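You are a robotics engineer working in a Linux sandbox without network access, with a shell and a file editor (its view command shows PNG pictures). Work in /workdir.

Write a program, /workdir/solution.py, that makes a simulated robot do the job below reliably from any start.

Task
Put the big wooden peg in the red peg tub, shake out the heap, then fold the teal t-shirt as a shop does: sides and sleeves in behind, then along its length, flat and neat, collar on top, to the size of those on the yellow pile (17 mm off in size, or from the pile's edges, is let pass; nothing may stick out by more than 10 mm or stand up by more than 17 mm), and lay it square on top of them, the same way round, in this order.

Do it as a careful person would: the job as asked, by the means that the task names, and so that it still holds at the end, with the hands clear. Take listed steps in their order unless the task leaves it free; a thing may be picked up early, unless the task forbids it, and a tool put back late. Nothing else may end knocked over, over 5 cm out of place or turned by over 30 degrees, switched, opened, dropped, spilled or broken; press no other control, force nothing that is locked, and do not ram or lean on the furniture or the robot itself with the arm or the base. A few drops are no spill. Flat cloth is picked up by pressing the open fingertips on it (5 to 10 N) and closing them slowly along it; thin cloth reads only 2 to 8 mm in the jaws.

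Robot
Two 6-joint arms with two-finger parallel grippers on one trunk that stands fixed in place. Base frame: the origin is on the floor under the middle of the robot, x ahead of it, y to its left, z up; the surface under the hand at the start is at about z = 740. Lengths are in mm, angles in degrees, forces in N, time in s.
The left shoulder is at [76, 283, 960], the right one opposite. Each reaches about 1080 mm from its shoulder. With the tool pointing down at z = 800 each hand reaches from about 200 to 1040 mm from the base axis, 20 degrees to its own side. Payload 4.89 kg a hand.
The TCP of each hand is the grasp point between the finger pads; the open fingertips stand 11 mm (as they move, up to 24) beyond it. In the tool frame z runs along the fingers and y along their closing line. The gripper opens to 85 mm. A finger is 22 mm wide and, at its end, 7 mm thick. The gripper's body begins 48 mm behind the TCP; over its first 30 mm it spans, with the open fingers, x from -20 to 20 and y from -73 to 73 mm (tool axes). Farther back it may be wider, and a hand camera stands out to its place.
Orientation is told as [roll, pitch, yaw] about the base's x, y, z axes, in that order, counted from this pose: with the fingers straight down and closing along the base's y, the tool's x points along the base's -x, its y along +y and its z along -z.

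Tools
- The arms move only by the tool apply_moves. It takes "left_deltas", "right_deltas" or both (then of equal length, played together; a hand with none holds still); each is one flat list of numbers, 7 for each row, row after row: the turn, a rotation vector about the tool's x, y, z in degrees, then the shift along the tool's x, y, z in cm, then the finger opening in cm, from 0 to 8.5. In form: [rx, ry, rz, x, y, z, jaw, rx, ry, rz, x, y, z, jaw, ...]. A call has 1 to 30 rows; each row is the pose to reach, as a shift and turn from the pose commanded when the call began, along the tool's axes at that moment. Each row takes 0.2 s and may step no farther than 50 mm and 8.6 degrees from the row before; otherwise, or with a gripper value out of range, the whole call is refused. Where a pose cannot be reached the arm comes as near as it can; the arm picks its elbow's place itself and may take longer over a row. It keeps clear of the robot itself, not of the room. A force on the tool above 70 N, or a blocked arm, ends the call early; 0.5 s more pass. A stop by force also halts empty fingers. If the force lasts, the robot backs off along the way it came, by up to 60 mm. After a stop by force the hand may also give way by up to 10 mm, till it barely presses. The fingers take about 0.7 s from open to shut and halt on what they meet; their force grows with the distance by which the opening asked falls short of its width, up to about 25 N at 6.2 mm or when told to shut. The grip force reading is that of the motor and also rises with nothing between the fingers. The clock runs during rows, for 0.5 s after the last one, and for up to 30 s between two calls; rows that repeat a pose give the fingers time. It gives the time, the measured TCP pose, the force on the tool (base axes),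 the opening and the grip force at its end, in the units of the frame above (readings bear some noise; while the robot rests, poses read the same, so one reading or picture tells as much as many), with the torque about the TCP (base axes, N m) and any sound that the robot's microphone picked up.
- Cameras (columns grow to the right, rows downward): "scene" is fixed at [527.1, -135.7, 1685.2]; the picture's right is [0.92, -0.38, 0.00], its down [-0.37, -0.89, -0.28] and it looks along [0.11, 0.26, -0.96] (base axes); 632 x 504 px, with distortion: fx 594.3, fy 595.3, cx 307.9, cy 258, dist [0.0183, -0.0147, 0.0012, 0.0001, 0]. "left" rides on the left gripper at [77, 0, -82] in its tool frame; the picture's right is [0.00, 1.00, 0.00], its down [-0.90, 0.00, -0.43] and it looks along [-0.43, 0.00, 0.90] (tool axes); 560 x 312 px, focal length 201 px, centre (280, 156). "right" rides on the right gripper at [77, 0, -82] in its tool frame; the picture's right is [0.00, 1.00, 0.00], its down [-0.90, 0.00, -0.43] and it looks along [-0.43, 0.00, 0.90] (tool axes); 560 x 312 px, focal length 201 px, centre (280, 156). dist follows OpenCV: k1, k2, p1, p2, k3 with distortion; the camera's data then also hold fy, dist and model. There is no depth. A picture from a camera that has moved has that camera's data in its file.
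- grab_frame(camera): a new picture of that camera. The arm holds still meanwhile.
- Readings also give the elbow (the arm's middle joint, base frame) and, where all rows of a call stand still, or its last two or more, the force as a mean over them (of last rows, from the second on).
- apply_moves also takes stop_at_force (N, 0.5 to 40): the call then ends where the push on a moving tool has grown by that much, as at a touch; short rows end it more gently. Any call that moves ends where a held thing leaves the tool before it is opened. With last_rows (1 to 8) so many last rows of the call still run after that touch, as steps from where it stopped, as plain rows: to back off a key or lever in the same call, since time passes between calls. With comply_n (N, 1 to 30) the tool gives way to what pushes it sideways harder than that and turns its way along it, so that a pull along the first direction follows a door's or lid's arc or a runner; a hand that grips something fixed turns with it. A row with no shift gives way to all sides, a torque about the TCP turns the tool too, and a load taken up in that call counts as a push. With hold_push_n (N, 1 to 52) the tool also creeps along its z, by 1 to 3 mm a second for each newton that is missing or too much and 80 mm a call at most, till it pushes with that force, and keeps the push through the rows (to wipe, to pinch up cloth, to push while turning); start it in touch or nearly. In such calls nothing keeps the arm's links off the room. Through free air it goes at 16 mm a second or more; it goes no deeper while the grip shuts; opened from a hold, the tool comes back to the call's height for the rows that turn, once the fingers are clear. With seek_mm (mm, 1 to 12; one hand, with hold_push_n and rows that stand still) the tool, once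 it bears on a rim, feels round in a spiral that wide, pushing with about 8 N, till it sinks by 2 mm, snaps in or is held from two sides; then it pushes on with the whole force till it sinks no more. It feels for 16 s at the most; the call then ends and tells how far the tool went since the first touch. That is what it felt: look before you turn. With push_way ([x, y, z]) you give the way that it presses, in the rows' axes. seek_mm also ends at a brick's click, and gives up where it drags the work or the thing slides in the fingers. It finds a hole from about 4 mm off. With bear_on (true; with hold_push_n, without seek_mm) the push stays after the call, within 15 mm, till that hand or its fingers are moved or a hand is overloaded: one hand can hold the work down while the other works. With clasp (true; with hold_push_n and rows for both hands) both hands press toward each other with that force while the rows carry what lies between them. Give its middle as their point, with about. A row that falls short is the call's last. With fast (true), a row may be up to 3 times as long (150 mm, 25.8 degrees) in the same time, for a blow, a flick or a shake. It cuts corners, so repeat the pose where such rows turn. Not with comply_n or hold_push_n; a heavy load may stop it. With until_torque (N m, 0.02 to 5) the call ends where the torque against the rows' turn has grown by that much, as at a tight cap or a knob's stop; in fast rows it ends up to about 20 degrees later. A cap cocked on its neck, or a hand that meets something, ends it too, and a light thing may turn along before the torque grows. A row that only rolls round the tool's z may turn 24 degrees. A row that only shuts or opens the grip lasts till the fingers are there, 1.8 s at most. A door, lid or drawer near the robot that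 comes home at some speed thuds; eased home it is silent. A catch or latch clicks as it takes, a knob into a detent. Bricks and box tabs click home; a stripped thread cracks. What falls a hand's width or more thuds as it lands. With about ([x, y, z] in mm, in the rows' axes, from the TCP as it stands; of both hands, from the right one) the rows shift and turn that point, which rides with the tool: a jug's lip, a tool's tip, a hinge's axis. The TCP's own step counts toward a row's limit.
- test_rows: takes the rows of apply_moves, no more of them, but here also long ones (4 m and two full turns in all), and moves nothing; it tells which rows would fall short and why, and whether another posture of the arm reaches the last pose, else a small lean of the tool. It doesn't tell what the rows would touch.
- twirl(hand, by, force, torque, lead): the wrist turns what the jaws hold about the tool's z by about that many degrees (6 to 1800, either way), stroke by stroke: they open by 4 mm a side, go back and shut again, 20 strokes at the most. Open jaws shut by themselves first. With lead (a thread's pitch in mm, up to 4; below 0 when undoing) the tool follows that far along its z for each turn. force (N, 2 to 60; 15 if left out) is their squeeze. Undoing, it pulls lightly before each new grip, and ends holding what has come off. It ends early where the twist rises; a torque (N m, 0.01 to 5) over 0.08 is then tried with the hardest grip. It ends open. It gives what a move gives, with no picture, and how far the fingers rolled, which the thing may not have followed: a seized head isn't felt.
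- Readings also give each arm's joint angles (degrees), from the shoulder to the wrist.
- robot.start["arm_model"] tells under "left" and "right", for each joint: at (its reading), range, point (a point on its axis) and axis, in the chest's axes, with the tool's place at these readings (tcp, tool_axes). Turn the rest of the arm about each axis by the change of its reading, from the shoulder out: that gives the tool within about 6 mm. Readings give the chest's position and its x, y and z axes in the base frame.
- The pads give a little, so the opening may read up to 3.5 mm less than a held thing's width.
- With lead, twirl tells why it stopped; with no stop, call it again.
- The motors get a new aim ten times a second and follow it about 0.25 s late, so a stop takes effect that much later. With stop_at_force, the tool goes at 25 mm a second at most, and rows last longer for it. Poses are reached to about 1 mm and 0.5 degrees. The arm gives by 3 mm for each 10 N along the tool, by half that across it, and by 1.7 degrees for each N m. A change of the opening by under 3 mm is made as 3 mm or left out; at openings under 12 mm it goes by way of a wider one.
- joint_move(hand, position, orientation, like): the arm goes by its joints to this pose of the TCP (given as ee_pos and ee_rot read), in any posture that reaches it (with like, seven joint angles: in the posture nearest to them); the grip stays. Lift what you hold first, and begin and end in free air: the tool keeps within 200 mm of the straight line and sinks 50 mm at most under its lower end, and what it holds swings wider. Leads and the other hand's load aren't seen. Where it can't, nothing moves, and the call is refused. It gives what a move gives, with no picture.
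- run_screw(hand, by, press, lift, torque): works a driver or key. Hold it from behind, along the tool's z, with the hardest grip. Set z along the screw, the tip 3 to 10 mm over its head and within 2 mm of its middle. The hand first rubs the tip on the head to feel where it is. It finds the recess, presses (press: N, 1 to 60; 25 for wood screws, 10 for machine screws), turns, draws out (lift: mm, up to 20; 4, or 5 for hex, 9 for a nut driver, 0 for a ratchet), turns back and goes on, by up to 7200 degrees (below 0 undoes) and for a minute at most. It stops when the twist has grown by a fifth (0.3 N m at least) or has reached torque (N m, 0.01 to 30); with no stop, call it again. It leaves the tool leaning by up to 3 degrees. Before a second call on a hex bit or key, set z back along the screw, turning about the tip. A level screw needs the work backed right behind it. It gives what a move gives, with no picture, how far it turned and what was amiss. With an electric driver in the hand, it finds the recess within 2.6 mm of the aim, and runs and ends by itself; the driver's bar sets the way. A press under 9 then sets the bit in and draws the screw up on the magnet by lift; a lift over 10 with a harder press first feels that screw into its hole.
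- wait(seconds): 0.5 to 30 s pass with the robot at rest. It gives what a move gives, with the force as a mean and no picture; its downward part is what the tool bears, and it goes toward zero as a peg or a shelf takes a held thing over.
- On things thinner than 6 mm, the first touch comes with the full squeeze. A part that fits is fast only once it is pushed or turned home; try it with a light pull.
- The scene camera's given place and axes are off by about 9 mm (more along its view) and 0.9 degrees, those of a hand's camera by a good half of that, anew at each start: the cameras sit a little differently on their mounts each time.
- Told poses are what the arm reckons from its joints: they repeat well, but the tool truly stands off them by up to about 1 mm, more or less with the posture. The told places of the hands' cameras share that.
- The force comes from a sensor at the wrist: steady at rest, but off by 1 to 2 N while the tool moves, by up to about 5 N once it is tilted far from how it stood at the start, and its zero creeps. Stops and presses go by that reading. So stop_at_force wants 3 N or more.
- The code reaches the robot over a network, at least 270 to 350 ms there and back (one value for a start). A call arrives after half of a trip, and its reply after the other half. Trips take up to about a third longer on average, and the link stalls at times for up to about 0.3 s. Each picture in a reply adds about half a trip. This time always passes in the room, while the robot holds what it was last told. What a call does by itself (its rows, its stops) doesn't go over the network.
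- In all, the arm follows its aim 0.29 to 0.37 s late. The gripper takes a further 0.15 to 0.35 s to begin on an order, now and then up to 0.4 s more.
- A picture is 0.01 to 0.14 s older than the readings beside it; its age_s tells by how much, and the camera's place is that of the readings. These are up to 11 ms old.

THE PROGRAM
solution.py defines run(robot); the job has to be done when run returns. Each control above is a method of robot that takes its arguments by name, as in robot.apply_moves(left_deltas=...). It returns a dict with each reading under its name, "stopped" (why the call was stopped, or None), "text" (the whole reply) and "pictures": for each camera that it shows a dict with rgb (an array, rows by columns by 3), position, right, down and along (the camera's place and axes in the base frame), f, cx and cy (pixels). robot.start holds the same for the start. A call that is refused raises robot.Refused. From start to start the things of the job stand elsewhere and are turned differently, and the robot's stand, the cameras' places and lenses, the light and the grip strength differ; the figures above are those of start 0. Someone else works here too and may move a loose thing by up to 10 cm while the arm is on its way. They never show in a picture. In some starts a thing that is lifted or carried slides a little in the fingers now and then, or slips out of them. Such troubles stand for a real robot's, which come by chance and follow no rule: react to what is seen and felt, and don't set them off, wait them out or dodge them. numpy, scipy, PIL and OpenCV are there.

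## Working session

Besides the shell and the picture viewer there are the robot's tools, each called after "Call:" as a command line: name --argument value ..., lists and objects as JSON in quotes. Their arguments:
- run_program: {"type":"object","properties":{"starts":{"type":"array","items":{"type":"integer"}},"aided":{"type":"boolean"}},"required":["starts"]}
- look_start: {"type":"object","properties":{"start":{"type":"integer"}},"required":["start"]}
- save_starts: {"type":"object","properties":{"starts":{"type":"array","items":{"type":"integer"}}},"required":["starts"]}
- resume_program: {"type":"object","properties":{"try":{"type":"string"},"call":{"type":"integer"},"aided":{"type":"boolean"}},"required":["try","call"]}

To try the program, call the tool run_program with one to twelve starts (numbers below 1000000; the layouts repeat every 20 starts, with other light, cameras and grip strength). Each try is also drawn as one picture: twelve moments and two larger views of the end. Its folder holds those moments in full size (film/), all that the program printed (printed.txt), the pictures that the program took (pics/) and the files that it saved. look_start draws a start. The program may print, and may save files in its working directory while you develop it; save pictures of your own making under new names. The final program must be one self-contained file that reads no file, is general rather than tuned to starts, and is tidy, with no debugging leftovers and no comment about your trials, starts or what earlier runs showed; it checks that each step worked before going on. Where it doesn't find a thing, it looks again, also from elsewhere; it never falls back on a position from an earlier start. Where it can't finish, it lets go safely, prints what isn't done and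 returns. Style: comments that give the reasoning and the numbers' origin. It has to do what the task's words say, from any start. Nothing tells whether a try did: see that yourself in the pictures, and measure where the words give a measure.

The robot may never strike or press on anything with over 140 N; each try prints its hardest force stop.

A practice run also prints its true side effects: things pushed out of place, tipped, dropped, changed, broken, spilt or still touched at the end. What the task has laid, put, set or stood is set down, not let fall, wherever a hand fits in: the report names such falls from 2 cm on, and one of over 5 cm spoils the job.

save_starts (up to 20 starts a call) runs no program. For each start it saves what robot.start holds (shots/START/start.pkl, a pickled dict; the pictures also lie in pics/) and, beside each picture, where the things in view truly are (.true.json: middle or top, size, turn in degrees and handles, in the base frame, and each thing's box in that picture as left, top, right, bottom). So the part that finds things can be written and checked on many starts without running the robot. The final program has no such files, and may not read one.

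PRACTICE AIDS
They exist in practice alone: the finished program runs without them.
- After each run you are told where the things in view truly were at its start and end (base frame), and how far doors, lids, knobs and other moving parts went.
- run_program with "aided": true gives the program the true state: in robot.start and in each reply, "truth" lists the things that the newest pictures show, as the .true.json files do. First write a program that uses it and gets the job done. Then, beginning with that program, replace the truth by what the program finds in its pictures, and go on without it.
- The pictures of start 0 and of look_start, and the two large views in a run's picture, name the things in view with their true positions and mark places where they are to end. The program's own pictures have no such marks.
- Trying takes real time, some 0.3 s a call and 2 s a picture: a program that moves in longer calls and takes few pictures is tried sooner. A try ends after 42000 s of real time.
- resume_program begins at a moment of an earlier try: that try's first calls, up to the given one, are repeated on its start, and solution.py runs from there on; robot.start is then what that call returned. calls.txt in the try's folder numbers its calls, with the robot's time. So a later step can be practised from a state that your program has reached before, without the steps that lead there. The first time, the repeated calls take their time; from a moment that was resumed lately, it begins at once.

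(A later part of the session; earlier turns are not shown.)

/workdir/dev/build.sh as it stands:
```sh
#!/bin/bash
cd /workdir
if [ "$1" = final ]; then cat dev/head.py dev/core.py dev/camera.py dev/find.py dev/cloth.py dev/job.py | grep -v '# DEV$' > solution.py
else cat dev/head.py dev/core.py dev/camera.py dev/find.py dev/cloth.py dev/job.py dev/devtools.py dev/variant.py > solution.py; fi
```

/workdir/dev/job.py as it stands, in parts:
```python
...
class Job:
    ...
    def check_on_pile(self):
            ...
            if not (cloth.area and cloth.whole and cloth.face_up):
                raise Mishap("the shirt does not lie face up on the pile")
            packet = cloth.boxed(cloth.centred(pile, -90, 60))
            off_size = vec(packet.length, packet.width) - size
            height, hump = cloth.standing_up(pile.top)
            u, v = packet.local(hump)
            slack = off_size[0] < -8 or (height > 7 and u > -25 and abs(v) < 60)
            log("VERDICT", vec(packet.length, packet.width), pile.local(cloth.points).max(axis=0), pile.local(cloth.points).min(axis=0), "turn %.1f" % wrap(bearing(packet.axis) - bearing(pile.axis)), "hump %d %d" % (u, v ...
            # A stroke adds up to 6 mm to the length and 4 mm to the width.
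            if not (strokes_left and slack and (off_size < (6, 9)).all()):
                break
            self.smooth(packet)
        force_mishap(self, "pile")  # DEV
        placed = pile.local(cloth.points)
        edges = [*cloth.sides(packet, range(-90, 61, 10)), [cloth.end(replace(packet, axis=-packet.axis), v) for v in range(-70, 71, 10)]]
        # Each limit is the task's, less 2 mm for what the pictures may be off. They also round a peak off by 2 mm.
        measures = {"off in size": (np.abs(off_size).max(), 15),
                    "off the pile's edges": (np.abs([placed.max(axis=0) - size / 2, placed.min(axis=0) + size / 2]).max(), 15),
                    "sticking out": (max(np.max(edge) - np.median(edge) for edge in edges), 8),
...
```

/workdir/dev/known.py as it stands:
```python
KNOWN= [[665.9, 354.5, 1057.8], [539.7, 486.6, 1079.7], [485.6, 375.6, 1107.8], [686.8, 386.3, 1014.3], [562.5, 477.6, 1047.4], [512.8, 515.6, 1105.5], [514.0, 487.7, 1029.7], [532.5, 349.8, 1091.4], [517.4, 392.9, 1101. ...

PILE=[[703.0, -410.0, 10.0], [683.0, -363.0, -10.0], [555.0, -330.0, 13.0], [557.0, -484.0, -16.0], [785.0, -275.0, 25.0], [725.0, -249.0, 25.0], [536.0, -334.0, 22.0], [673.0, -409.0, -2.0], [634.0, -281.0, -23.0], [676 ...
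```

```bash
cd /workdir; sed -n 480,668p dev/job.py
```

```text
        square, middle = bearing(self.bench.axis), self.edge.local(self.bench.centre)[1]
        place = lambda u: self.edge.place(u, middle)
        lifted = span.middle + 76 * inward
        try:
            self.carry(span.poses(lifted, self.table + 190),
                       *[span.poses(lifted + share * (place(200 if brush else 20) - lifted), self.table + 380 + 85 * share,
                                    span.facing + share * (square - span.facing)) for share in np.linspace(0, 1, 5)])
            span = self.stretch(square, BODY_WIDTH + 10, 2.5)
            if brush:
                self.carry(*[span.poses(place(u), self.table + height, square)
                             for u, height in ((200, 400), (90, 250), (-50, 190), (-50, 300), (10, 460))])
            self.shake(span, place(10), 460, 550)
            end = trailing_end + 402                 # the shirt's length less the pinch
            self.carry(*[span.poses(place(u), self.table + height, square)
                         for u, height in ((-60, 460), (-60, 140), (40, 60), (end - 60, 35), (end, 10))])
        except Mishap:
            self.put_down(hanging=True)
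            raise
        self.let_go(HANDS, 35 * self.bench.axis, rise=0.0)

    def shake_out(self, spot, end):
        """Shakes the shirt till it lies flat and face down on the bench; gives its outline and frame.

        The end that hung free lands spread out, so each shake bares true corners for the next one, until the
        hem lies open. Shaken by its hem, it lies flat. End is the way to the end to take first; None for a heap.
        """
        to_collar, by_hem, fruitless, missed = vec(0, 0), False, 0, 0
        for _ in range(SHAKES):
            stage(self, "spread")  # DEV
            cloth = self.look_at_packet() if self.pile.holds(spot) else None
            cloth = cloth if cloth and cloth.area and cloth.whole else self.look_at_shirt(spot)
            hem = cloth.hem(to_collar)
            shirt = cloth.flat_shirt(hem) if hem and by_hem else None
            if shirt and shirt.axis @ self.bench.axis > 0.97 and np.linalg.norm(shirt.centre - self.bench.centre) < 70:
                return cloth, shirt
            log("hem", hem, "print", cloth.print_area, "counts", by_hem, fruitless, missed, end)  # DEV
            # A second shake by the hem would only keep what is folded in at its corners.
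            hem_plan = self.plan_hem(hem, cloth.face_up) if hem and not by_hem and missed < 2 else None
            # Where taking the ends in turn leads nowhere, the longest span untwists the shirt as it does a heap.
            heap = hem is None and (end is None or fruitless % 4 == 3)
            pairs = cloth.corner_pairs() if heap else cloth.end_pairs(hem.axis if hem else end)
            crosswise = heap or any(np.linalg.norm(a[0] - b[0]) > BODY_WIDTH + 15 for a, b in pairs[:1])
            try:
                if not self.pinch(hem_plan or self.plan_corners(pairs, -90 if crosswise else 0, missed), 70 if hem_plan else 110):
                    spot, missed = cloth.middle, missed + 1
                    continue
                if hem_plan:
                    self.spread_lengthwise(hem.axis, self.edge.local(self.bench.centre)[0], brush=not cloth.face_up)
                    to_collar, end = -self.bench.axis, -self.bench.axis
                elif crosswise:
                    self.spread_crosswise()
                    to_collar, end = vec(0, 1), vec(0, -1)
                else:
                    # 65 mm from the table's edge there is room to pinch the other end.
                    self.spread_lengthwise(unit(cloth.middle - Span.of(self.arms.pose).middle), 65)
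                    to_collar, end = vec(0, 0), -self.bench.axis
                by_hem, fruitless = bool(hem_plan), 0 if hem else fruitless + 1
            except Mishap as mishap:
                log("MISHAP", mishap)  # DEV
                self.put_down()
                to_collar, end, by_hem = vec(0, 0), -self.bench.axis, False
            spot, missed = self.bench.place(200, 0), 0
        raise Failed("the shirt does not come to lie flat")

    # ------------------------------------------------------------ folding

    def plan_fold(self, grips, goals, far, to_hem):
        """A pinch with both hands and the way over to the goals, as (cost, pinch, legs); the cost is infinite if there is none.

        The hands roll over with the cloth by 30 degrees, as far as the arms have room for that. The far one also
        tips toward the hem, which holds the hem's corner up, so that it is not caught under the flap.
        """
        plan = self.plan_pinch(grips)
        if plan is None:
            return np.inf, None, None
        starts = {hand: closing(*plan[hand], 0.0) for hand in HANDS}
        leans = {hand: 30 * grips[hand].outward + (hand == far) * min(pose.lean @ to_hem + 8, 22) * to_hem for hand, pose in starts.items()}
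        legs = path_apart(arc(starts, {hand: pose.but(tip=goals[hand], lean=leans[hand]) for hand, pose in starts.items()}), starts)
        if min(map(arm_clearance, legs)) < ARM_GAP - 4 or not all(self.is_clear(*end) for end in legs[-1].items()):
            return np.inf, None, None
        cost = sum(pose.lean @ pose.lean + 3 * wrap(bearing(outward) - bearing(grips[hand].outward)) ** 2
                   + np.sum((legs[-1][hand].lean - leans[hand]) ** 2) for hand, (pose, outward) in plan.items())
        return cost, plan, legs

    def side_spot(self, cloth, shirt, side, start, end, bite=24):
        """Where to pinch the outermost cloth between two values of u, as (u, distance from the middle line)."""
        v = cloth.edge(shirt, side, start, end)[1] - bite
        along = np.arange(start, end + 1, 2.0)
        covered = along[cloth.covers(shirt.place(along[:, None], side * v))]
        if not len(covered):
            raise Mishap("the shirt's side is not where it should be")
        return covered.mean(), v

    def fold_side(self, cloth, shirt, side, half):
        """Folds a side in with both hands, at the sleeve and near the hem, so that it turns over in one piece.

        Where the arms have no room for that, they take the sleeve farther in and the side farther from the hem.
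        """
        outward = side * left_of(shirt.axis)
        best = (np.inf, None, None)
        for extra, bite, u in ((0, 24, 385), (300, 24, 400), (2500, 50, 385), (3000, 24, 355), (5000, 50, 355), (7000, 70, 340)):
            for far in HANDS if best[0] > extra else ():
                spots = {far: self.side_spot(cloth, shirt, side, u - 10, u + 10),
                         OTHER[far]: self.side_spot(cloth, shirt, side, 45, 185, bite)}
                cost, plan, legs = self.plan_fold(
                    {hand: Grip(shirt.place(u, side * v), outward, 36, 0.0) for hand, (u, v) in spots.items()},
                    {hand: at(shirt.place(u, side * (2 * half - v)), self.table + (16 if hand == far else 22))
                     for hand, (u, v) in spots.items()}, far, shirt.axis)
                best = min(best, (cost + extra, plan, legs), key=lambda entry: entry[0])
        _, plan, legs = best
        log("fold side", side, np.round(best[0]), round(half), plan and [(h[0], np.round(shirt.local(p.tip)), round(p.yaw), np.round(p.lean), np.round(legs[-1][h].lean)) for h, (p, _) in plan.items()])  # DEV
        if plan and self.pinch(plan):
            self.carry(*legs)
            self.let_go(HANDS, -14 * outward, jaw=26.0, rise=18.0)

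    def fold_in(self, cloth, shirt, hand, start, end, half):
        """Folds the outermost cloth between two values of u in with one hand, about a line that far from the middle."""
        side = SIDE[hand]
        outward = side * left_of(shirt.axis)
        u, v = self.side_spot(cloth, shirt, side, start, end)
        plan = self.plan_pinch({hand: Grip(shirt.place(u, side * v), outward, 36, 0.0)},
                               turns=(0, 15, -15, 30, -30, 50, -50, 80, -80))
        if self.pinch(plan, clear_of=shirt.centre):
            log("fold in", hand, round(u), round(v), round(2 * half - v))  # DEV
            goal = at(shirt.place(u, side * (2 * half - v)), self.table + (16 if u > 200 else 22))
            self.carry(*arc(self.arms.pose, {hand: self.arms.pose[hand].but(tip=goal, lean=30 * outward)}))
            self.let_go([hand], -14 * outward, jaw=26.0, rise=18.0)

    def look_again(self, shirt):
        """The partly folded shirt's outline, and its frame moved along with the collar."""
        cloth = self.look_at_shirt(shirt.place(215, 0), 380, 18)
        neck = cloth.neck(shirt)
        shirt = cloth.from_collar(shirt if neck is None or np.linalg.norm(neck - shirt.centre) > 15 else replace(shirt, centre=neck))
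        profile(cloth, shirt)  # DEV
        return cloth, shirt

    def fold_sides(self, cloth, shirt):
        """Folds the sides and sleeves onto the back; gives the strip's outline and frame."""
        half = self.pile.width / 2 + 2               # the first fold comes out 5 mm nearer the middle than aimed at
        stage(self, "sides")  # DEV
        for hand in ("right", "left"):
            self.fold_side(cloth, shirt, SIDE[hand], half)
            cloth, shirt = self.look_again(shirt)
            for start, end in ((45, 185), (375, 395)) * 2:
                if cloth.edge(shirt, SIDE[hand], start, end)[1] > half + 35:
                    self.fold_in(cloth, shirt, hand, start, end, half)
                    cloth, shirt = self.look_again(shirt)
            # The second side makes up for what the first one is off.
            folded = cloth.sides(shirt, range(50, 211, 20))[HANDS.index(hand)].mean()
            half = self.pile.width / 2 - 1 + np.clip(self.pile.width / 2 - 3 - folded, -10, 10)
        strip = cloth.centred(shirt, 50, 400)
        log("strip", round(strip.width), [round(cloth.edge(strip, side, 0, 500)[1]) for side in (1, -1)])  # DEV
        force_mishap(self, "strip")  # DEV
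        # On the pile it comes out some 10 mm wider.
        if not -18 < strip.width - self.pile.width < 12 or np.abs(strip.local(cloth.points)[:, 1]).max() > strip.width / 2 + 15:
            raise Mishap("the sides do not stay folded")
        return cloth, strip

    def fold_across(self, cloth, strip):
        """Folds the hem onto the shoulders; gives the packet's outline and frame, and the u at which the hem now lies."""
        stage(self, "across")  # DEV
        length = self.pile.length + 16               # the fold comes out 6 mm longer, and 10 mm shorter on the pile
        # Both layers of the body and of the flap read 2.7 mm or more; less will do only in the last attempt.
        for bite, least in ((26, 2.2), (34, 2.2), (34, 1.2)):
            left, right = cloth.sides(strip, [cloth.end(strip, 0) - 35])[:, 0]
            half = np.clip((left + right) / 2 - 24, 52, 70)
            vs = {hand: (left - right) / 2 + SIDE[hand] * half for hand in HANDS}
            # The fold's round takes up 20 mm of cloth.
            hem = {hand: 2 * length + 20 - cloth.end(strip, v) for hand, v in vs.items()}
            if self.pinch(self.plan_pinch({hand: Grip(strip.place(cloth.end(strip, v) - bite, v), strip.axis, bite + 12, -SIDE[hand] * 90)
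                                           for hand, v in vs.items()}), least=least):
                break
            cloth = self.look_at_shirt(strip.place(215, 0), 380, 18)
        else:
            raise Mishap("the hem cannot be pinched")
        # The hem is laid slack, for the pinch at the shoulders takes up more of it than of the layers beneath.
        # A hand that had to lean for its reach loses part of that slack as it rights itself.
        slack = {hand: 14 + abs(pose.lean @ left_of(strip.axis)) / 8 for hand, pose in self.arms.pose.items()}
        ends = {hand: pose.but(tip=at(strip.place(hem[hand] + bite, SIDE[hand] * (half - slack[hand])), self.table + 31),
                               lean=45 * strip.axis) for hand, pose in self.arms.pose.items()}
        self.carry(*path_apart(arc(self.arms.pose, ends), self.arms.pose))
        self.let_go(HANDS, -22 * strip.axis, jaw=26.0, rise=14.0)
        cloth = self.look_at_shirt(strip.place(115, 0), 380, 24)
        profile(cloth, strip)  # DEV
        packet = cloth.from_collar(cloth.centred(strip, 50, length - 20))
        packet = replace(packet, length=cloth.end(packet, 0))
        log("packet", np.round(strip.local(packet.centre)), round(packet.length), round(packet.width))  # DEV
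        force_mishap(self, "packet")  # DEV
        if abs(packet.length - length - 6) > 22:
```

```bash
cd /workdir; python3 - <<'EOF'
p='dev/job.py'
s=open(p).read()
a="half = self.pile.width / 2 + 2               # the first fold comes out 5 mm nearer the middle than aimed at"
b="half = self.pile.width / 2 + 1               # the first fold comes out 5 mm nearer the middle than aimed at"
assert a in s; s=s.replace(a,b)
a="half = self.pile.width / 2 - 1 + np.clip(self.pile.width / 2 - 3 - folded, -10, 10)"
b="half = self.pile.width / 2 - 2 + np.clip(self.pile.width / 2 - 4 - folded, -10, 10)"
assert a in s; s=s.replace(a,b)
a='''            # A stroke adds up to 6 mm to the length and 4 mm to the width.
            if not (strokes_left and slack and (off_size < (6, 9)).all()):
'''
b='''            # A stroke adds up to 6 mm to the length and 4 mm to the width; a packet that is too short has nothing to lose.
            if not (strokes_left and slack and ((off_size < (6, 9)).all() or off_size[0] < -15)):
'''
assert a in s; s=s.replace(a,b)
open(p,'w').write(s)
EOF
bash dev/build.sh final; diff solution.py dev/final_024.txt; grep -c DEV solution.py; timeout 560 python3 dev/dry.py 12 15 18 2>&1 | cut -c1-200 | head -50
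```

```text
1419c1419
<         half = self.pile.width / 2 + 1               # the first fold comes out 5 mm nearer the middle than aimed at
---
>         half = self.pile.width / 2 + 2               # the first fold comes out 5 mm nearer the middle than aimed at
1429c1429
<             half = self.pile.width / 2 - 2 + np.clip(self.pile.width / 2 - 4 - folded, -10, 10)
---
>             half = self.pile.width / 2 - 1 + np.clip(self.pile.width / 2 - 3 - folded, -10, 10)
1613,1614c1613,1614
<             # A stroke adds up to 6 mm to the length and 4 mm to the width; a packet that is too short has nothing to lose.
<             if not (strokes_left and slack and ((off_size < (6, 9)).all() or off_size[0] < -15)):
---
>             # A stroke adds up to 6 mm to the length and 4 mm to the width.
>             if not (strokes_left and slack and (off_size < (6, 9)).all()):
0
The shirt lies on the pile, 223 by 180 mm: 10 mm off in size, 7 mm off the pile's edges, 0 mm sticking out, 10 mm standing up.
L12 done t 307 calls 113 cpu 14 clr 56 [] [] 0
The shirt lies on the pile, 223 by 180 mm: 10 mm off in size, 7 mm off the pile's edges, 0 mm sticking out, 10 mm standing up.
L15 done t 302 calls 113 cpu 20 clr 55 [] [] 0
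The shirt lies on the pile, 223 by 180 mm: 10 mm off in size, 7 mm off the pile's edges, 0 mm sticking out, 10 mm standing up.
L18 done t 303 calls 112 cpu 16 clr 57 [] [] 0
```

Call:
run_program --starts '[352,353,354,355,356,357,358,359,360,361,362,363]'

```text
start 352: the program ran to its end; ended at 314 s after 126 calls; force stops 0; side effects: none; picture: runs/025_start352/film.png
truly, at the start (base frame, mm): big wooden peg middle [492.0, 115.0, 748.0], turned -82.0 degrees; tub top [571.0, 312.0, 744.0], turned -91.0 degrees; teal t-shirt middle [591.0, -92.0, 772.0], its own corners (two of the hem, then the upper outer ends) [[595.0, -171.0, 741.0], [586.0, -99.0, 741.0], [689.0, -43.0, 741.0], [514.0, -147.0, 741.0]], the middle of its top edge [613.0, -8.0, 745.0], 20% lying open; red peg tub middle [571.0, 312.0, 760.0], turned -91.0 degrees; folded yellow t-shirt middle [575.0, -373.0, 781.0], turned -78.0 degrees; folded yellow t-shirt middle [571.0, -380.0, 760.0], turned -81.0 degrees; airing board middle [575.0, -378.0, 745.0], turned -79.0 degrees
truly, at the end (base frame, mm): big wooden peg middle [572.0, 313.0, 752.0], turned -1.0 degrees; tub top [571.0, 312.0, 744.0], turned -91.0 degrees; teal t-shirt middle [560.0, -373.0, 806.0], its own corners (two of the hem, then the upper outer ends) [[619.0, -330.0, 796.0], [641.0, -379.0, 798.0], [564.0, -326.0, 808.0], [585.0, -388.0, 797.0]], the middle of its top edge [674.0, -355.0, 793.0], 27% lying open; folded yellow t-shirt middle [576.0, -373.0, 781.0], turned -78.0 degrees; folded yellow t-shirt middle [571.0, -380.0, 760.0], turned -81.0 degrees; red peg tub middle [571.0, 312.0, 760.0], turned -91.0 degrees; airing board middle [575.0, -378.0, 745.0], turned -79.0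 degrees
The shirt lies on the pile, 227 by 189 mm: 4 mm off in size, 4 mm off the pile's edges, 1 mm sticking out, 14 mm standing up.

start 353: the program ran to its end; ended at 314 s after 126 calls; force stops 1, the hardest at 86 N; side effects: none; picture: runs/025_start353/film.png
truly, at the start (base frame, mm): big wooden peg middle [465.0, 67.0, 748.0], turned -97.0 degrees; tub top [576.0, 265.0, 744.0], turned -59.0 degrees; teal t-shirt middle [609.0, -148.0, 772.0], its own corners (two of the hem, then the upper outer ends) [[605.0, -69.0, 741.0], [613.0, -141.0, 741.0], [511.0, -198.0, 741.0], [686.0, -93.0, 741.0]], the middle of its top edge [587.0, -232.0, 745.0], 20% lying open; red peg tub middle [576.0, 265.0, 760.0], turned -59.0 degrees; folded yellow t-shirt middle [610.0, -442.0, 781.0], turned -109.0 degrees; folded yellow t-shirt middle [603.0, -446.0, 760.0], turned -111.0 degrees; airing board middle [607.0, -446.0, 745.0], turned -110.0 degrees
truly, at the end (base frame, mm): big wooden peg middle [574.0, 263.0, 752.0], turned -149.0 degrees; tub top [576.0, 265.0, 744.0], turned -59.0 degrees; teal t-shirt middle [600.0, -436.0, 806.0], its own corners (two of the hem, then the upper outer ends) [[687.0, -423.0, 794.0], [658.0, -487.0, 807.0], [632.0, -407.0, 808.0], [602.0, -498.0, 801.0]], the middle of its top edge [711.0, -470.0, 793.0], 27% lying open; folded yellow t-shirt middle [610.0, -442.0, 781.0], turned -109.0 degrees; red peg tub middle [576.0, 265.0, 760.0], turned -59.0 degrees; folded yellow t-shirt middle [603.0, -446.0, 760.0], turned -111.0 degrees; airing board middle [607.0, -446.0, 745.0], turned -110.0 degrees
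The shirt lies on the pile, 228 by 183 mm: 6 mm off in size, 6 mm off the pile's edges, 2 mm sticking out, 8 mm standing up.

start 354: the program ran to its end; ended at 311 s after 127 calls; force stops 0; side effects: none; picture: runs/025_start354/film.png
truly, at the start (base frame, mm): big wooden peg middle [518.0, 192.0, 748.0], turned -127.0 degrees; tub top [624.0, 407.0, 744.0], turned -82.0 degrees; teal t-shirt middle [659.0, 2.0, 772.0], its own corners (two of the hem, then the upper outer ends) [[655.0, 81.0, 741.0], [663.0, 9.0, 741.0], [561.0, -48.0, 741.0], [736.0, 57.0, 741.0]], the middle of its top edge [637.0, -82.0, 745.0], 20% lying open; red peg tub middle [624.0, 407.0, 760.0], turned -82.0 degrees; folded yellow t-shirt middle [630.0, -255.0, 781.0], turned -98.0 degrees; folded yellow t-shirt middle [624.0, -261.0, 760.0], turned -101.0 degrees; airing board middle [628.0, -260.0, 745.0], turned -99.0 degrees
truly, at the end (base frame, mm): big wooden peg middle [623.0, 406.0, 752.0], turned -172.0 degrees; tub top [624.0, 407.0, 744.0], turned -82.0 degrees; teal t-shirt middle [619.0, -253.0, 807.0], its own corners (two of the hem, then the upper outer ends) [[699.0, -219.0, 797.0], [664.0, -275.0, 809.0], [683.0, -290.0, 802.0], [629.0, -299.0, 801.0]], the middle of its top edge [731.0, -252.0, 793.0], 26% lying open; folded yellow t-shirt middle [631.0, -256.0, 781.0], turned -98.0 degrees; folded yellow t-shirt middle [624.0, -261.0, 760.0], turned -101.0 degrees; red peg tub middle [624.0, 407.0, 760.0], turned -82.0 degrees; airing board middle [629.0, -260.0, 745.0], turned -99.0 degrees
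The shirt lies on the pile, 228 by 182 mm: 8 mm off in size, 7 mm off the pile's edges, 4 mm sticking out, 8 mm standing up.

start 355: the program ran to its end; ended at 334 s after 139 calls; force stops 0; side effects: none; picture: runs/025_start355/film.png
truly, at the start (base frame, mm): big wooden peg middle [567.0, 110.0, 748.0], turned -97.0 degrees; tub top [682.0, 318.0, 744.0], turned -119.0 degrees; teal t-shirt middle [691.0, -92.0, 772.0], its own corners (two of the hem, then the upper outer ends) [[695.0, -171.0, 741.0], [686.0, -99.0, 741.0], [789.0, -43.0, 741.0], [614.0, -147.0, 741.0]], the middle of its top edge [713.0, -8.0, 745.0], 20% lying open; folded yellow t-shirt middle [722.0, -347.0, 781.0], turned -75.0 degrees; folded yellow t-shirt middle [718.0, -354.0, 760.0], turned -78.0 degrees; airing board middle [722.0, -352.0, 745.0], turned -76.0 degrees; red peg tub middle [682.0, 318.0, 760.0], turned -119.0 degrees
truly, at the end (base frame, mm): big wooden peg middle [684.0, 319.0, 752.0], turned -29.0 degrees; tub top [682.0, 318.0, 744.0], turned -119.0 degrees; teal t-shirt middle [709.0, -344.0, 806.0], its own corners (two of the hem, then the upper outer ends) [[780.0, -301.0, 800.0], [792.0, -345.0, 799.0], [725.0, -292.0, 807.0], [737.0, -374.0, 805.0]], the middle of its top edge [823.0, -331.0, 793.0], 28% lying open; red peg tub middle [682.0, 318.0, 760.0], turned -119.0 degrees; folded yellow t-shirt middle [723.0, -347.0, 781.0], turned -75.0 degrees; folded yellow t-shirt middle [719.0, -354.0, 760.0], turned -78.0 degrees; airing board middle [722.0, -352.0, 745.0], turned -76.0 degrees
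The shirt lies on the pile, 234 by 190 mm: 3 mm off in size, 7 mm off the pile's edges, 2 mm sticking out, 8 mm standing up.

start 356: the program ran to its end; ended at 565 s after 200 calls; force stops 0; side effects: none; picture: runs/025_start356/film.png
truly, at the start (base frame, mm): big wooden peg middle [497.0, 289.0, 748.0], turned -69.0 degrees; tub top [646.0, 469.0, 744.0], turned -64.0 degrees; teal t-shirt middle [641.0, 58.0, 772.0], its own corners (two of the hem, then the upper outer ends) [[645.0, -21.0, 741.0], [637.0, 51.0, 741.0], [739.0, 107.0, 741.0], [564.0, 3.0, 741.0]], the middle of its top edge [663.0, 142.0, 745.0], 20% lying open; red peg tub middle [646.0, 469.0, 760.0], turned -64.0 degrees; folded yellow t-shirt middle [637.0, -271.0, 781.0], turned -71.0 degrees; folded yellow t-shirt middle [634.0, -278.0, 760.0], turned -74.0 degrees; airing board middle [637.0, -276.0, 745.0], turned -72.0 degrees
truly, at the end (base frame, mm): big wooden peg middle [647.0, 469.0, 752.0], turned -154.0 degrees; tub top [646.0, 469.0, 744.0], turned -64.0 degrees; teal t-shirt middle [621.0, -277.0, 806.0], its own corners (two of the hem, then the upper outer ends) [[676.0, -188.0, 802.0], [689.0, -298.0, 812.0], [641.0, -241.0, 811.0], [658.0, -295.0, 808.0]], the middle of its top edge [732.0, -237.0, 793.0], 29% lying open; folded yellow t-shirt middle [637.0, -270.0, 781.0], turned -71.0 degrees; folded yellow t-shirt middle [634.0, -278.0, 760.0], turned -74.0 degrees; airing board middle [637.0, -276.0, 745.0], turned -72.0 degrees; red peg tub middle [646.0, 469.0, 760.0], turned -64.0 degrees
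The shirt lies on the pile, 239 by 195 mm: 8 mm off in size, 6 mm off the pile's edges, 3 mm sticking out, 8 mm standing up.

start 357: the program ran to its end; ended at 319 s after 134 calls; force stops 0; side effects: none; picture: runs/025_start357/film.png
truly, at the start (base frame, mm): big wooden peg middle [502.0, 260.0, 748.0], turned 26.0 degrees; tub top [650.0, 463.0, 744.0], turned -118.0 degrees; teal t-shirt middle [641.0, 58.0, 772.0], its own corners (two of the hem, then the upper outer ends) [[645.0, -21.0, 741.0], [637.0, 51.0, 741.0], [739.0, 107.0, 741.0], [564.0, 3.0, 741.0]], the middle of its top edge [663.0, 142.0, 745.0], 20% lying open; folded yellow t-shirt middle [673.0, -226.0, 781.0], turned -82.0 degrees; folded yellow t-shirt middle [669.0, -232.0, 760.0], turned -85.0 degrees; airing board middle [673.0, -231.0, 745.0], turned -84.0 degrees; red peg tub middle [650.0, 463.0, 760.0], turned -118.0 degrees
truly, at the end (base frame, mm): big wooden peg middle [651.0, 462.0, 752.0], turned -27.0 degrees; tub top [650.0, 463.0, 744.0], turned -118.0 degrees; teal t-shirt middle [659.0, -226.0, 806.0], its own corners (two of the hem, then the upper outer ends) [[740.0, -181.0, 794.0], [742.0, -245.0, 802.0], [658.0, -194.0, 805.0], [685.0, -270.0, 801.0]], the middle of its top edge [772.0, -214.0, 793.0], 27% lying open; folded yellow t-shirt middle [674.0, -226.0, 781.0], turned -82.0 degrees; folded yellow t-shirt middle [669.0, -232.0, 760.0], turned -85.0 degrees; red peg tub middle [650.0, 463.0, 760.0], turned -118.0 degrees; airing board middle [673.0, -231.0, 745.0], turned -84.0 degrees
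The shirt lies on the pile, 228 by 193 mm: 7 mm off in size, 6 mm off the pile's edges, 1 mm sticking out, 8 mm standing up.

start 358: the program ran to its end; ended at 307 s after 127 calls; force stops 0; side effects: none; picture: runs/025_start358/film.png
truly, at the start (base frame, mm): big wooden peg middle [560.0, 277.0, 748.0], turned -84.0 degrees; tub top [692.0, 484.0, 744.0], turned -101.0 degrees; teal t-shirt middle [709.0, 52.0, 772.0], its own corners (two of the hem, then the upper outer ends) [[705.0, 131.0, 741.0], [713.0, 59.0, 741.0], [611.0, 2.0, 741.0], [786.0, 107.0, 741.0]], the middle of its top edge [687.0, -32.0, 745.0], 20% lying open; folded yellow t-shirt middle [690.0, -202.0, 781.0], turned -100.0 degrees; folded yellow t-shirt middle [683.0, -207.0, 760.0], turned -103.0 degrees; airing board middle [688.0, -207.0, 745.0], turned -101.0 degrees; red peg tub middle [692.0, 484.0, 760.0], turned -101.0 degrees
truly, at the end (base frame, mm): big wooden peg middle [695.0, 483.0, 752.0], turned -12.0 degrees; tub top [692.0, 484.0, 744.0], turned -101.0 degrees; teal t-shirt middle [671.0, -194.0, 804.0], its own corners (two of the hem, then the upper outer ends) [[763.0, -166.0, 793.0], [733.0, -250.0, 803.0], [671.0, -171.0, 800.0], [683.0, -245.0, 799.0]], the middle of its top edge [787.0, -226.0, 793.0], 29% lying open; folded yellow t-shirt middle [691.0, -203.0, 781.0], turned -100.0 degrees; folded yellow t-shirt middle [684.0, -207.0, 760.0], turned -103.0 degrees; airing board middle [688.0, -207.0, 745.0], turned -101.0 degrees; red peg tub middle [692.0, 484.0, 760.0], turned -101.0 degrees
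The shirt lies on the pile, 237 by 199 mm: 9 mm off in size, 6 mm off the pile's edges, 2 mm sticking out, 8 mm standing up.

start 359: the program ran to its end; ended at 327 s after 134 calls; force stops 0; side effects: none; picture: runs/025_start359/film.png
truly, at the start (base frame, mm): big wooden peg middle [619.0, 162.0, 748.0], turned -83.0 degrees; tub top [762.0, 360.0, 744.0], turned -118.0 degrees; teal t-shirt middle [759.0, -48.0, 772.0], its own corners (two of the hem, then the upper outer ends) [[755.0, 31.0, 741.0], [763.0, -41.0, 741.0], [661.0, -98.0, 741.0], [836.0, 7.0, 741.0]], the middle of its top edge [737.0, -132.0, 745.0], 20% lying open; red peg tub middle [762.0, 360.0, 760.0], turned -118.0 degrees; folded yellow t-shirt middle [755.0, -327.0, 781.0], turned -58.0 degrees
truly, at the end (base frame, mm): big wooden peg middle [761.0, 358.0, 752.0], turned -29.0 degrees; tub top [762.0, 360.0, 744.0], turned -118.0 degrees; teal t-shirt middle [738.0, -330.0, 805.0], its own corners (two of the hem, then the upper outer ends) [[785.0, -278.0, 795.0], [821.0, -327.0, 799.0], [773.0, -297.0, 821.0], [804.0, -373.0, 797.0]], the middle of its top edge [832.0, -269.0, 793.0], 27% lying open; folded yellow t-shirt middle [755.0, -327.0, 781.0], turned -58.0 degrees; folded yellow t-shirt middle [753.0, -335.0, 760.0], turned -61.0 degrees; airing board middle [756.0, -332.0, 745.0], turned -59.0 degrees; red peg tub middle [762.0, 360.0, 760.0], turned -118.0 degrees
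The shirt lies on the pile, 228 by 181 mm: 8 mm off in size, 5 mm off the pile's edges, 3 mm sticking out, 8 mm standing up.

start 360: the program ran to its end; ended at 319 s after 129 calls; force stops 0; side effects: none; picture: runs/025_start360/film.png
truly, at the start (base frame, mm): big wooden peg middle [618.0, 34.0, 748.0], turned -111.0 degrees; tub top [664.0, 274.0, 744.0], turned -102.0 degrees; teal t-shirt middle [741.0, -142.0, 772.0], its own corners (two of the hem, then the upper outer ends) [[745.0, -221.0, 741.0], [737.0, -149.0, 741.0], [839.0, -93.0, 741.0], [664.0, -197.0, 741.0]], the middle of its top edge [763.0, -58.0, 745.0], 20% lying open; red peg tub middle [664.0, 274.0, 760.0], turned -102.0 degrees; folded yellow t-shirt middle [704.0, -410.0, 781.0], turned -80.0 degrees; folded yellow t-shirt middle [699.0, -417.0, 760.0], turned -83.0 degrees; airing board middle [703.0, -415.0, 745.0], turned -81.0 degrees
truly, at the end (base frame, mm): big wooden peg middle [662.0, 273.0, 752.0], turned 169.0 degrees; tub top [664.0, 274.0, 744.0], turned -102.0 degrees; teal t-shirt middle [687.0, -415.0, 807.0], its own corners (two of the hem, then the upper outer ends) [[765.0, -370.0, 797.0], [757.0, -442.0, 798.0], [675.0, -373.0, 802.0], [690.0, -454.0, 799.0]], the middle of its top edge [806.0, -399.0, 814.0], 27% lying open; red peg tub middle [664.0, 274.0, 760.0], turned -102.0 degrees; folded yellow t-shirt middle [704.0, -410.0, 781.0], turned -80.0 degrees; folded yellow t-shirt middle [699.0, -417.0, 760.0], turned -83.0 degrees; airing board middle [703.0, -415.0, 745.0], turned -81.0 degrees
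The shirt lies on the pile, 224 by 201 mm: 11 mm off in size, 11 mm off the pile's edges, 3 mm sticking out, 10 mm standing up.

start 361: the program ran to its end; ended at 353 s after 139 calls; force stops 0; side effects: none; picture: runs/025_start361/film.png
truly, at the start (base frame, mm): big wooden peg middle [571.0, 235.0, 748.0], turned 60.0 degrees; tub top [701.0, 423.0, 744.0], turned -68.0 degrees; teal t-shirt middle [709.0, 2.0, 772.0], its own corners (two of the hem, then the upper outer ends) [[705.0, 81.0, 741.0], [713.0, 9.0, 741.0], [611.0, -48.0, 741.0], [786.0, 57.0, 741.0]], the middle of its top edge [687.0, -82.0, 745.0], 20% lying open; red peg tub middle [701.0, 423.0, 760.0], turned -68.0 degrees; folded yellow t-shirt middle [683.0, -363.0, 781.0], turned -100.0 degrees
truly, at the end (base frame, mm): big wooden peg middle [701.0, 423.0, 752.0], turned 22.0 degrees; tub top [701.0, 423.0, 744.0], turned -68.0 degrees; teal t-shirt middle [674.0, -360.0, 806.0], its own corners (two of the hem, then the upper outer ends) [[774.0, -335.0, 799.0], [733.0, -401.0, 804.0], [692.0, -362.0, 806.0], [686.0, -404.0, 799.0]], the middle of its top edge [785.0, -382.0, 793.0], 29% lying open; folded yellow t-shirt middle [684.0, -363.0, 781.0], turned -100.0 degrees; folded yellow t-shirt middle [677.0, -368.0, 760.0], turned -103.0 degrees; airing board middle [681.0, -368.0, 745.0], turned -102.0 degrees; red peg tub middle [701.0, 423.0, 760.0], turned -68.0 degrees
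The shirt lies on the pile, 227 by 195 mm: 4 mm off in size, 7 mm off the pile's edges, 2 mm sticking out, 12 mm standing up.

start 362: the program ran to its end; ended at 360 s after 152 calls; force stops 0; side effects: none; picture: runs/025_start362/film.png
truly, at the start (base frame, mm): big wooden peg middle [476.0, 229.0, 748.0], turned -119.0 degrees; tub top [551.0, 404.0, 744.0], turned -89.0 degrees; teal t-shirt middle [609.0, 2.0, 772.0], its own corners (two of the hem, then the upper outer ends) [[605.0, 81.0, 741.0], [613.0, 9.0, 741.0], [511.0, -48.0, 741.0], [686.0, 57.0, 741.0]], the middle of its top edge [587.0, -82.0, 745.0], 20% lying open; red peg tub middle [551.0, 404.0, 760.0], turned -89.0 degrees; folded yellow t-shirt middle [555.0, -330.0, 781.0], turned -77.0 degrees; folded yellow t-shirt middle [551.0, -337.0, 760.0], turned -79.0 degrees; airing board middle [555.0, -335.0, 745.0], turned -78.0 degrees
truly, at the end (base frame, mm): big wooden peg middle [549.0, 404.0, 752.0], turned -179.0 degrees; tub top [551.0, 404.0, 744.0], turned -89.0 degrees; teal t-shirt middle [549.0, -333.0, 805.0], its own corners (two of the hem, then the upper outer ends) [[625.0, -295.0, 797.0], [621.0, -331.0, 800.0], [582.0, -326.0, 814.0], [598.0, -377.0, 802.0]], the middle of its top edge [658.0, -295.0, 793.0], 29% lying open; folded yellow t-shirt middle [556.0, -330.0, 781.0], turned -77.0 degrees; folded yellow t-shirt middle [552.0, -337.0, 760.0], turned -79.0 degrees; red peg tub middle [551.0, 404.0, 760.0], turned -89.0 degrees; airing board middle [555.0, -335.0, 745.0], turned -78.0 degrees
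The shirt lies on the pile, 233 by 198 mm: 8 mm off in size, 6 mm off the pile's edges, 5 mm sticking out, 12 mm standing up.

start 363: the program ran to its end; ended at 321 s after 133 calls; force stops 0; side effects: none; picture: runs/025_start363/film.png
truly, at the start (base frame, mm): big wooden peg middle [420.0, 135.0, 748.0], turned -65.0 degrees; tub top [453.0, 322.0, 744.0], turned -95.0 degrees; teal t-shirt middle [541.0, -92.0, 772.0], its own corners (two of the hem, then the upper outer ends) [[545.0, -171.0, 741.0], [536.0, -99.0, 741.0], [639.0, -43.0, 741.0], [464.0, -147.0, 741.0]], the middle of its top edge [563.0, -8.0, 745.0], 20% lying open; red peg tub middle [453.0, 322.0, 760.0], turned -95.0 degrees; folded yellow t-shirt middle [557.0, -484.0, 781.0], turned -106.0 degrees
truly, at the end (base frame, mm): big wooden peg middle [457.0, 323.0, 752.0], turned -5.0 degrees; tub top [453.0, 322.0, 744.0], turned -95.0 degrees; teal t-shirt middle [544.0, -475.0, 805.0], its own corners (two of the hem, then the upper outer ends) [[622.0, -437.0, 794.0], [601.0, -516.0, 803.0], [585.0, -437.0, 813.0], [574.0, -519.0, 807.0]], the middle of its top edge [659.0, -516.0, 793.0], 29% lying open; red peg tub middle [453.0, 322.0, 760.0], turned -95.0 degrees; folded yellow t-shirt middle [557.0, -484.0, 781.0], turned -106.0 degrees; folded yellow t-shirt middle [550.0, -488.0, 760.0], turned -109.0 degrees; airing board middle [554.0, -488.0, 745.0], turned -108.0 degrees
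The shirt lies on the pile, 240 by 194 mm: 7 mm off in size, 9 mm off the pile's edges, 2 mm sticking out, 10 mm standing up.
```

```bash
cd /workdir; cp solution.py dev/final_025.txt; OMP_NUM_THREADS=1 timeout 500 python3 dev/fin.py 025 all 2>&1 | cut -c1-220 | tail -20; ls runs/025_start353; cut -c1-200 runs/025_start353/calls.txt | head -140
```

```text
352.0 226x188 top 42/30 far/left [118. 101.] near/right [-108.  -91.] turn 2.4 meanW 185
353.0 227x183 top 36/30 far/left [114.  95.] near/right [-115.  -91.] turn 2.7 meanW 179
354.0 228x181 top 36/28 far/left [115. 104.] near/right [-114.  -88.] turn 5.4 meanW 176
355.0 223x188 top 38/30 far/left [117. 102.] near/right [-107.  -87.] turn -1.8 meanW 185
355.1 233x189 top 36/28 far/left [124. 102.] near/right [-105.  -91.] turn -2.6 meanW 187
356.0 239x194 top 32/28 far/left [118. 100.] near/right [-118.  -97.] turn 2.6 meanW 189
357.0 227x193 top 36/30 far/left [107.  96.] near/right [-117. -104.] turn 3.9 meanW 191
358.0 236x197 top 32/24 far/left [120.  99.] near/right [-116.  -98.] turn 0.2 meanW 193
359.0 228x181 top 34/28 far/left [111.  97.] near/right [-116.  -92.] turn -4.5 meanW 176
360.0 223x201 top 40/32 far/left [111.  95.] near/right [-114. -106.] turn -1.1 meanW 193
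361.0 222x191 top 40/30 far/left [111.  91.] near/right [-112. -100.] turn -1.0 meanW 188
361.1 227x194 top 40/28 far/left [118.  93.] near/right [-110. -101.] turn -1.2 meanW 191
362.0 223x195 top 36/26 far/left [119.  97.] near/right [-105.  -98.] turn -1.0 meanW 188
362.1 230x197 top 34/24 far/left [126. 100.] near/right [-104.  -98.] turn -0.5 meanW 188
362.2 232x197 top 34/24 far/left [130.  99.] near/right [-102.  -99.] turn -0.6 meanW 188
363.0 239x193 top 32/24 far/left [118. 102.] near/right [-118. -100.] turn 4.8 meanW 190
calls.txt
film
film.png
pics
printed.txt
solution.py
1 3.2 s apply_moves
2 3.5 s grab_frame
3 3.9 s grab_frame
4 7.3 s apply_moves
5 7.6 s grab_frame
6 8.0 s grab_frame
7 10.4 s apply_moves
8 10.7 s grab_frame
9 11.2 s grab_frame
10 13.8 s apply_moves
11 14.0 s grab_frame
12 14.5 s grab_frame
13 19.4 s apply_moves
14 22.1 s apply_moves
15 23.4 s apply_moves
16 26.4 s apply_moves
17 29.1 s apply_moves
18 30.5 s apply_moves
19 33.6 s apply_moves
20 36.0 s apply_moves
21 37.4 s apply_moves
22 39.4 s apply_moves
23 41.9 s apply_moves
24 43.2 s apply_moves
25 45.0 s apply_moves
26 45.3 s grab_frame
27 49.8 s apply_moves
28 50.1 s grab_frame
29 52.7 s apply_moves
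30 53.0 s grab_frame
31 55.8 s apply_moves
32 56.1 s grab_frame
33 57.8 s apply_moves
34 59.7 s apply_moves
35 62.2 s apply_moves
36 65.0 s apply_moves
37 68.6 s apply_moves
38 70.2 s apply_moves
39 71.8 s apply_moves
40 73.8 s apply_moves
41 74.1 s grab_frame
42 78.8 s apply_moves
43 79.1 s grab_frame
44 79.5 s grab_frame
45 82.3 s apply_moves
46 87.5 s apply_moves
47 90.4 s apply_moves
48 93.6 s apply_moves
49 100.7 s apply_moves
50 102.1 s apply_moves
51 105.0 s apply_moves
52 109.5 s apply_moves
53 111.7 s apply_moves
54 114.2 s apply_moves
55 117.2 s apply_moves
56 117.5 s grab_frame
57 117.9 s grab_frame
58 124.7 s apply_moves
59 128.2 s apply_moves
60 130.4 s apply_moves
61 136.1 s apply_moves
62 138.9 s apply_moves
63 143.5 s apply_moves
64 146.3 s apply_moves
65 151.9 s apply_moves
66 153.8 s apply_moves
67 156.2 s apply_moves
68 161.8 s apply_moves
69 162.1 s grab_frame
70 162.6 s grab_frame
71 170.8 s apply_moves
72 176.3 s apply_moves
73 178.7 s apply_moves
74 182.3 s apply_moves
75 183.9 s apply_moves
76 185.9 s apply_moves
77 189.3 s apply_moves
78 189.7 s grab_frame
79 190.1 s grab_frame
80 201.6 s apply_moves
81 207.2 s apply_moves
82 210.3 s apply_moves
83 214.0 s apply_moves
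84 215.8 s apply_moves
85 218.1 s apply_moves
86 221.6 s apply_moves
87 221.8 s grab_frame
88 222.3 s grab_frame
89 225.5 s apply_moves
90 229.0 s apply_moves
91 232.1 s apply_moves
92 237.9 s apply_moves
93 239.7 s apply_moves
94 242.0 s apply_moves
95 244.5 s apply_moves
96 244.8 s grab_frame
97 245.2 s grab_frame
98 247.7 s apply_moves
99 248.1 s grab_frame
100 252.1 s apply_moves
101 253.3 s apply_moves
102 256.0 s apply_moves
103 258.4 s apply_moves
104 263.0 s apply_moves
105 264.4 s apply_moves
106 266.2 s apply_moves
107 269.1 s apply_moves
108 271.5 s apply_moves
109 275.9 s apply_moves
110 277.3 s apply_moves
111 281.2 s apply_moves
112 284.8 s apply_moves
113 289.0 s apply_moves
114 293.5 s apply_moves
115 295.8 s apply_moves
116 297.6 s apply_moves
117 300.7 s apply_moves
118 304.3 s apply_moves
119 304.6 s grab_frame
120 306.5 s apply_moves
121 306.8 s grab_frame
122 308.6 s apply_moves
123 308.9 s grab_frame
124 311.1 s apply_moves
125 311.3 s grab_frame
126 314.2 s apply_moves
```

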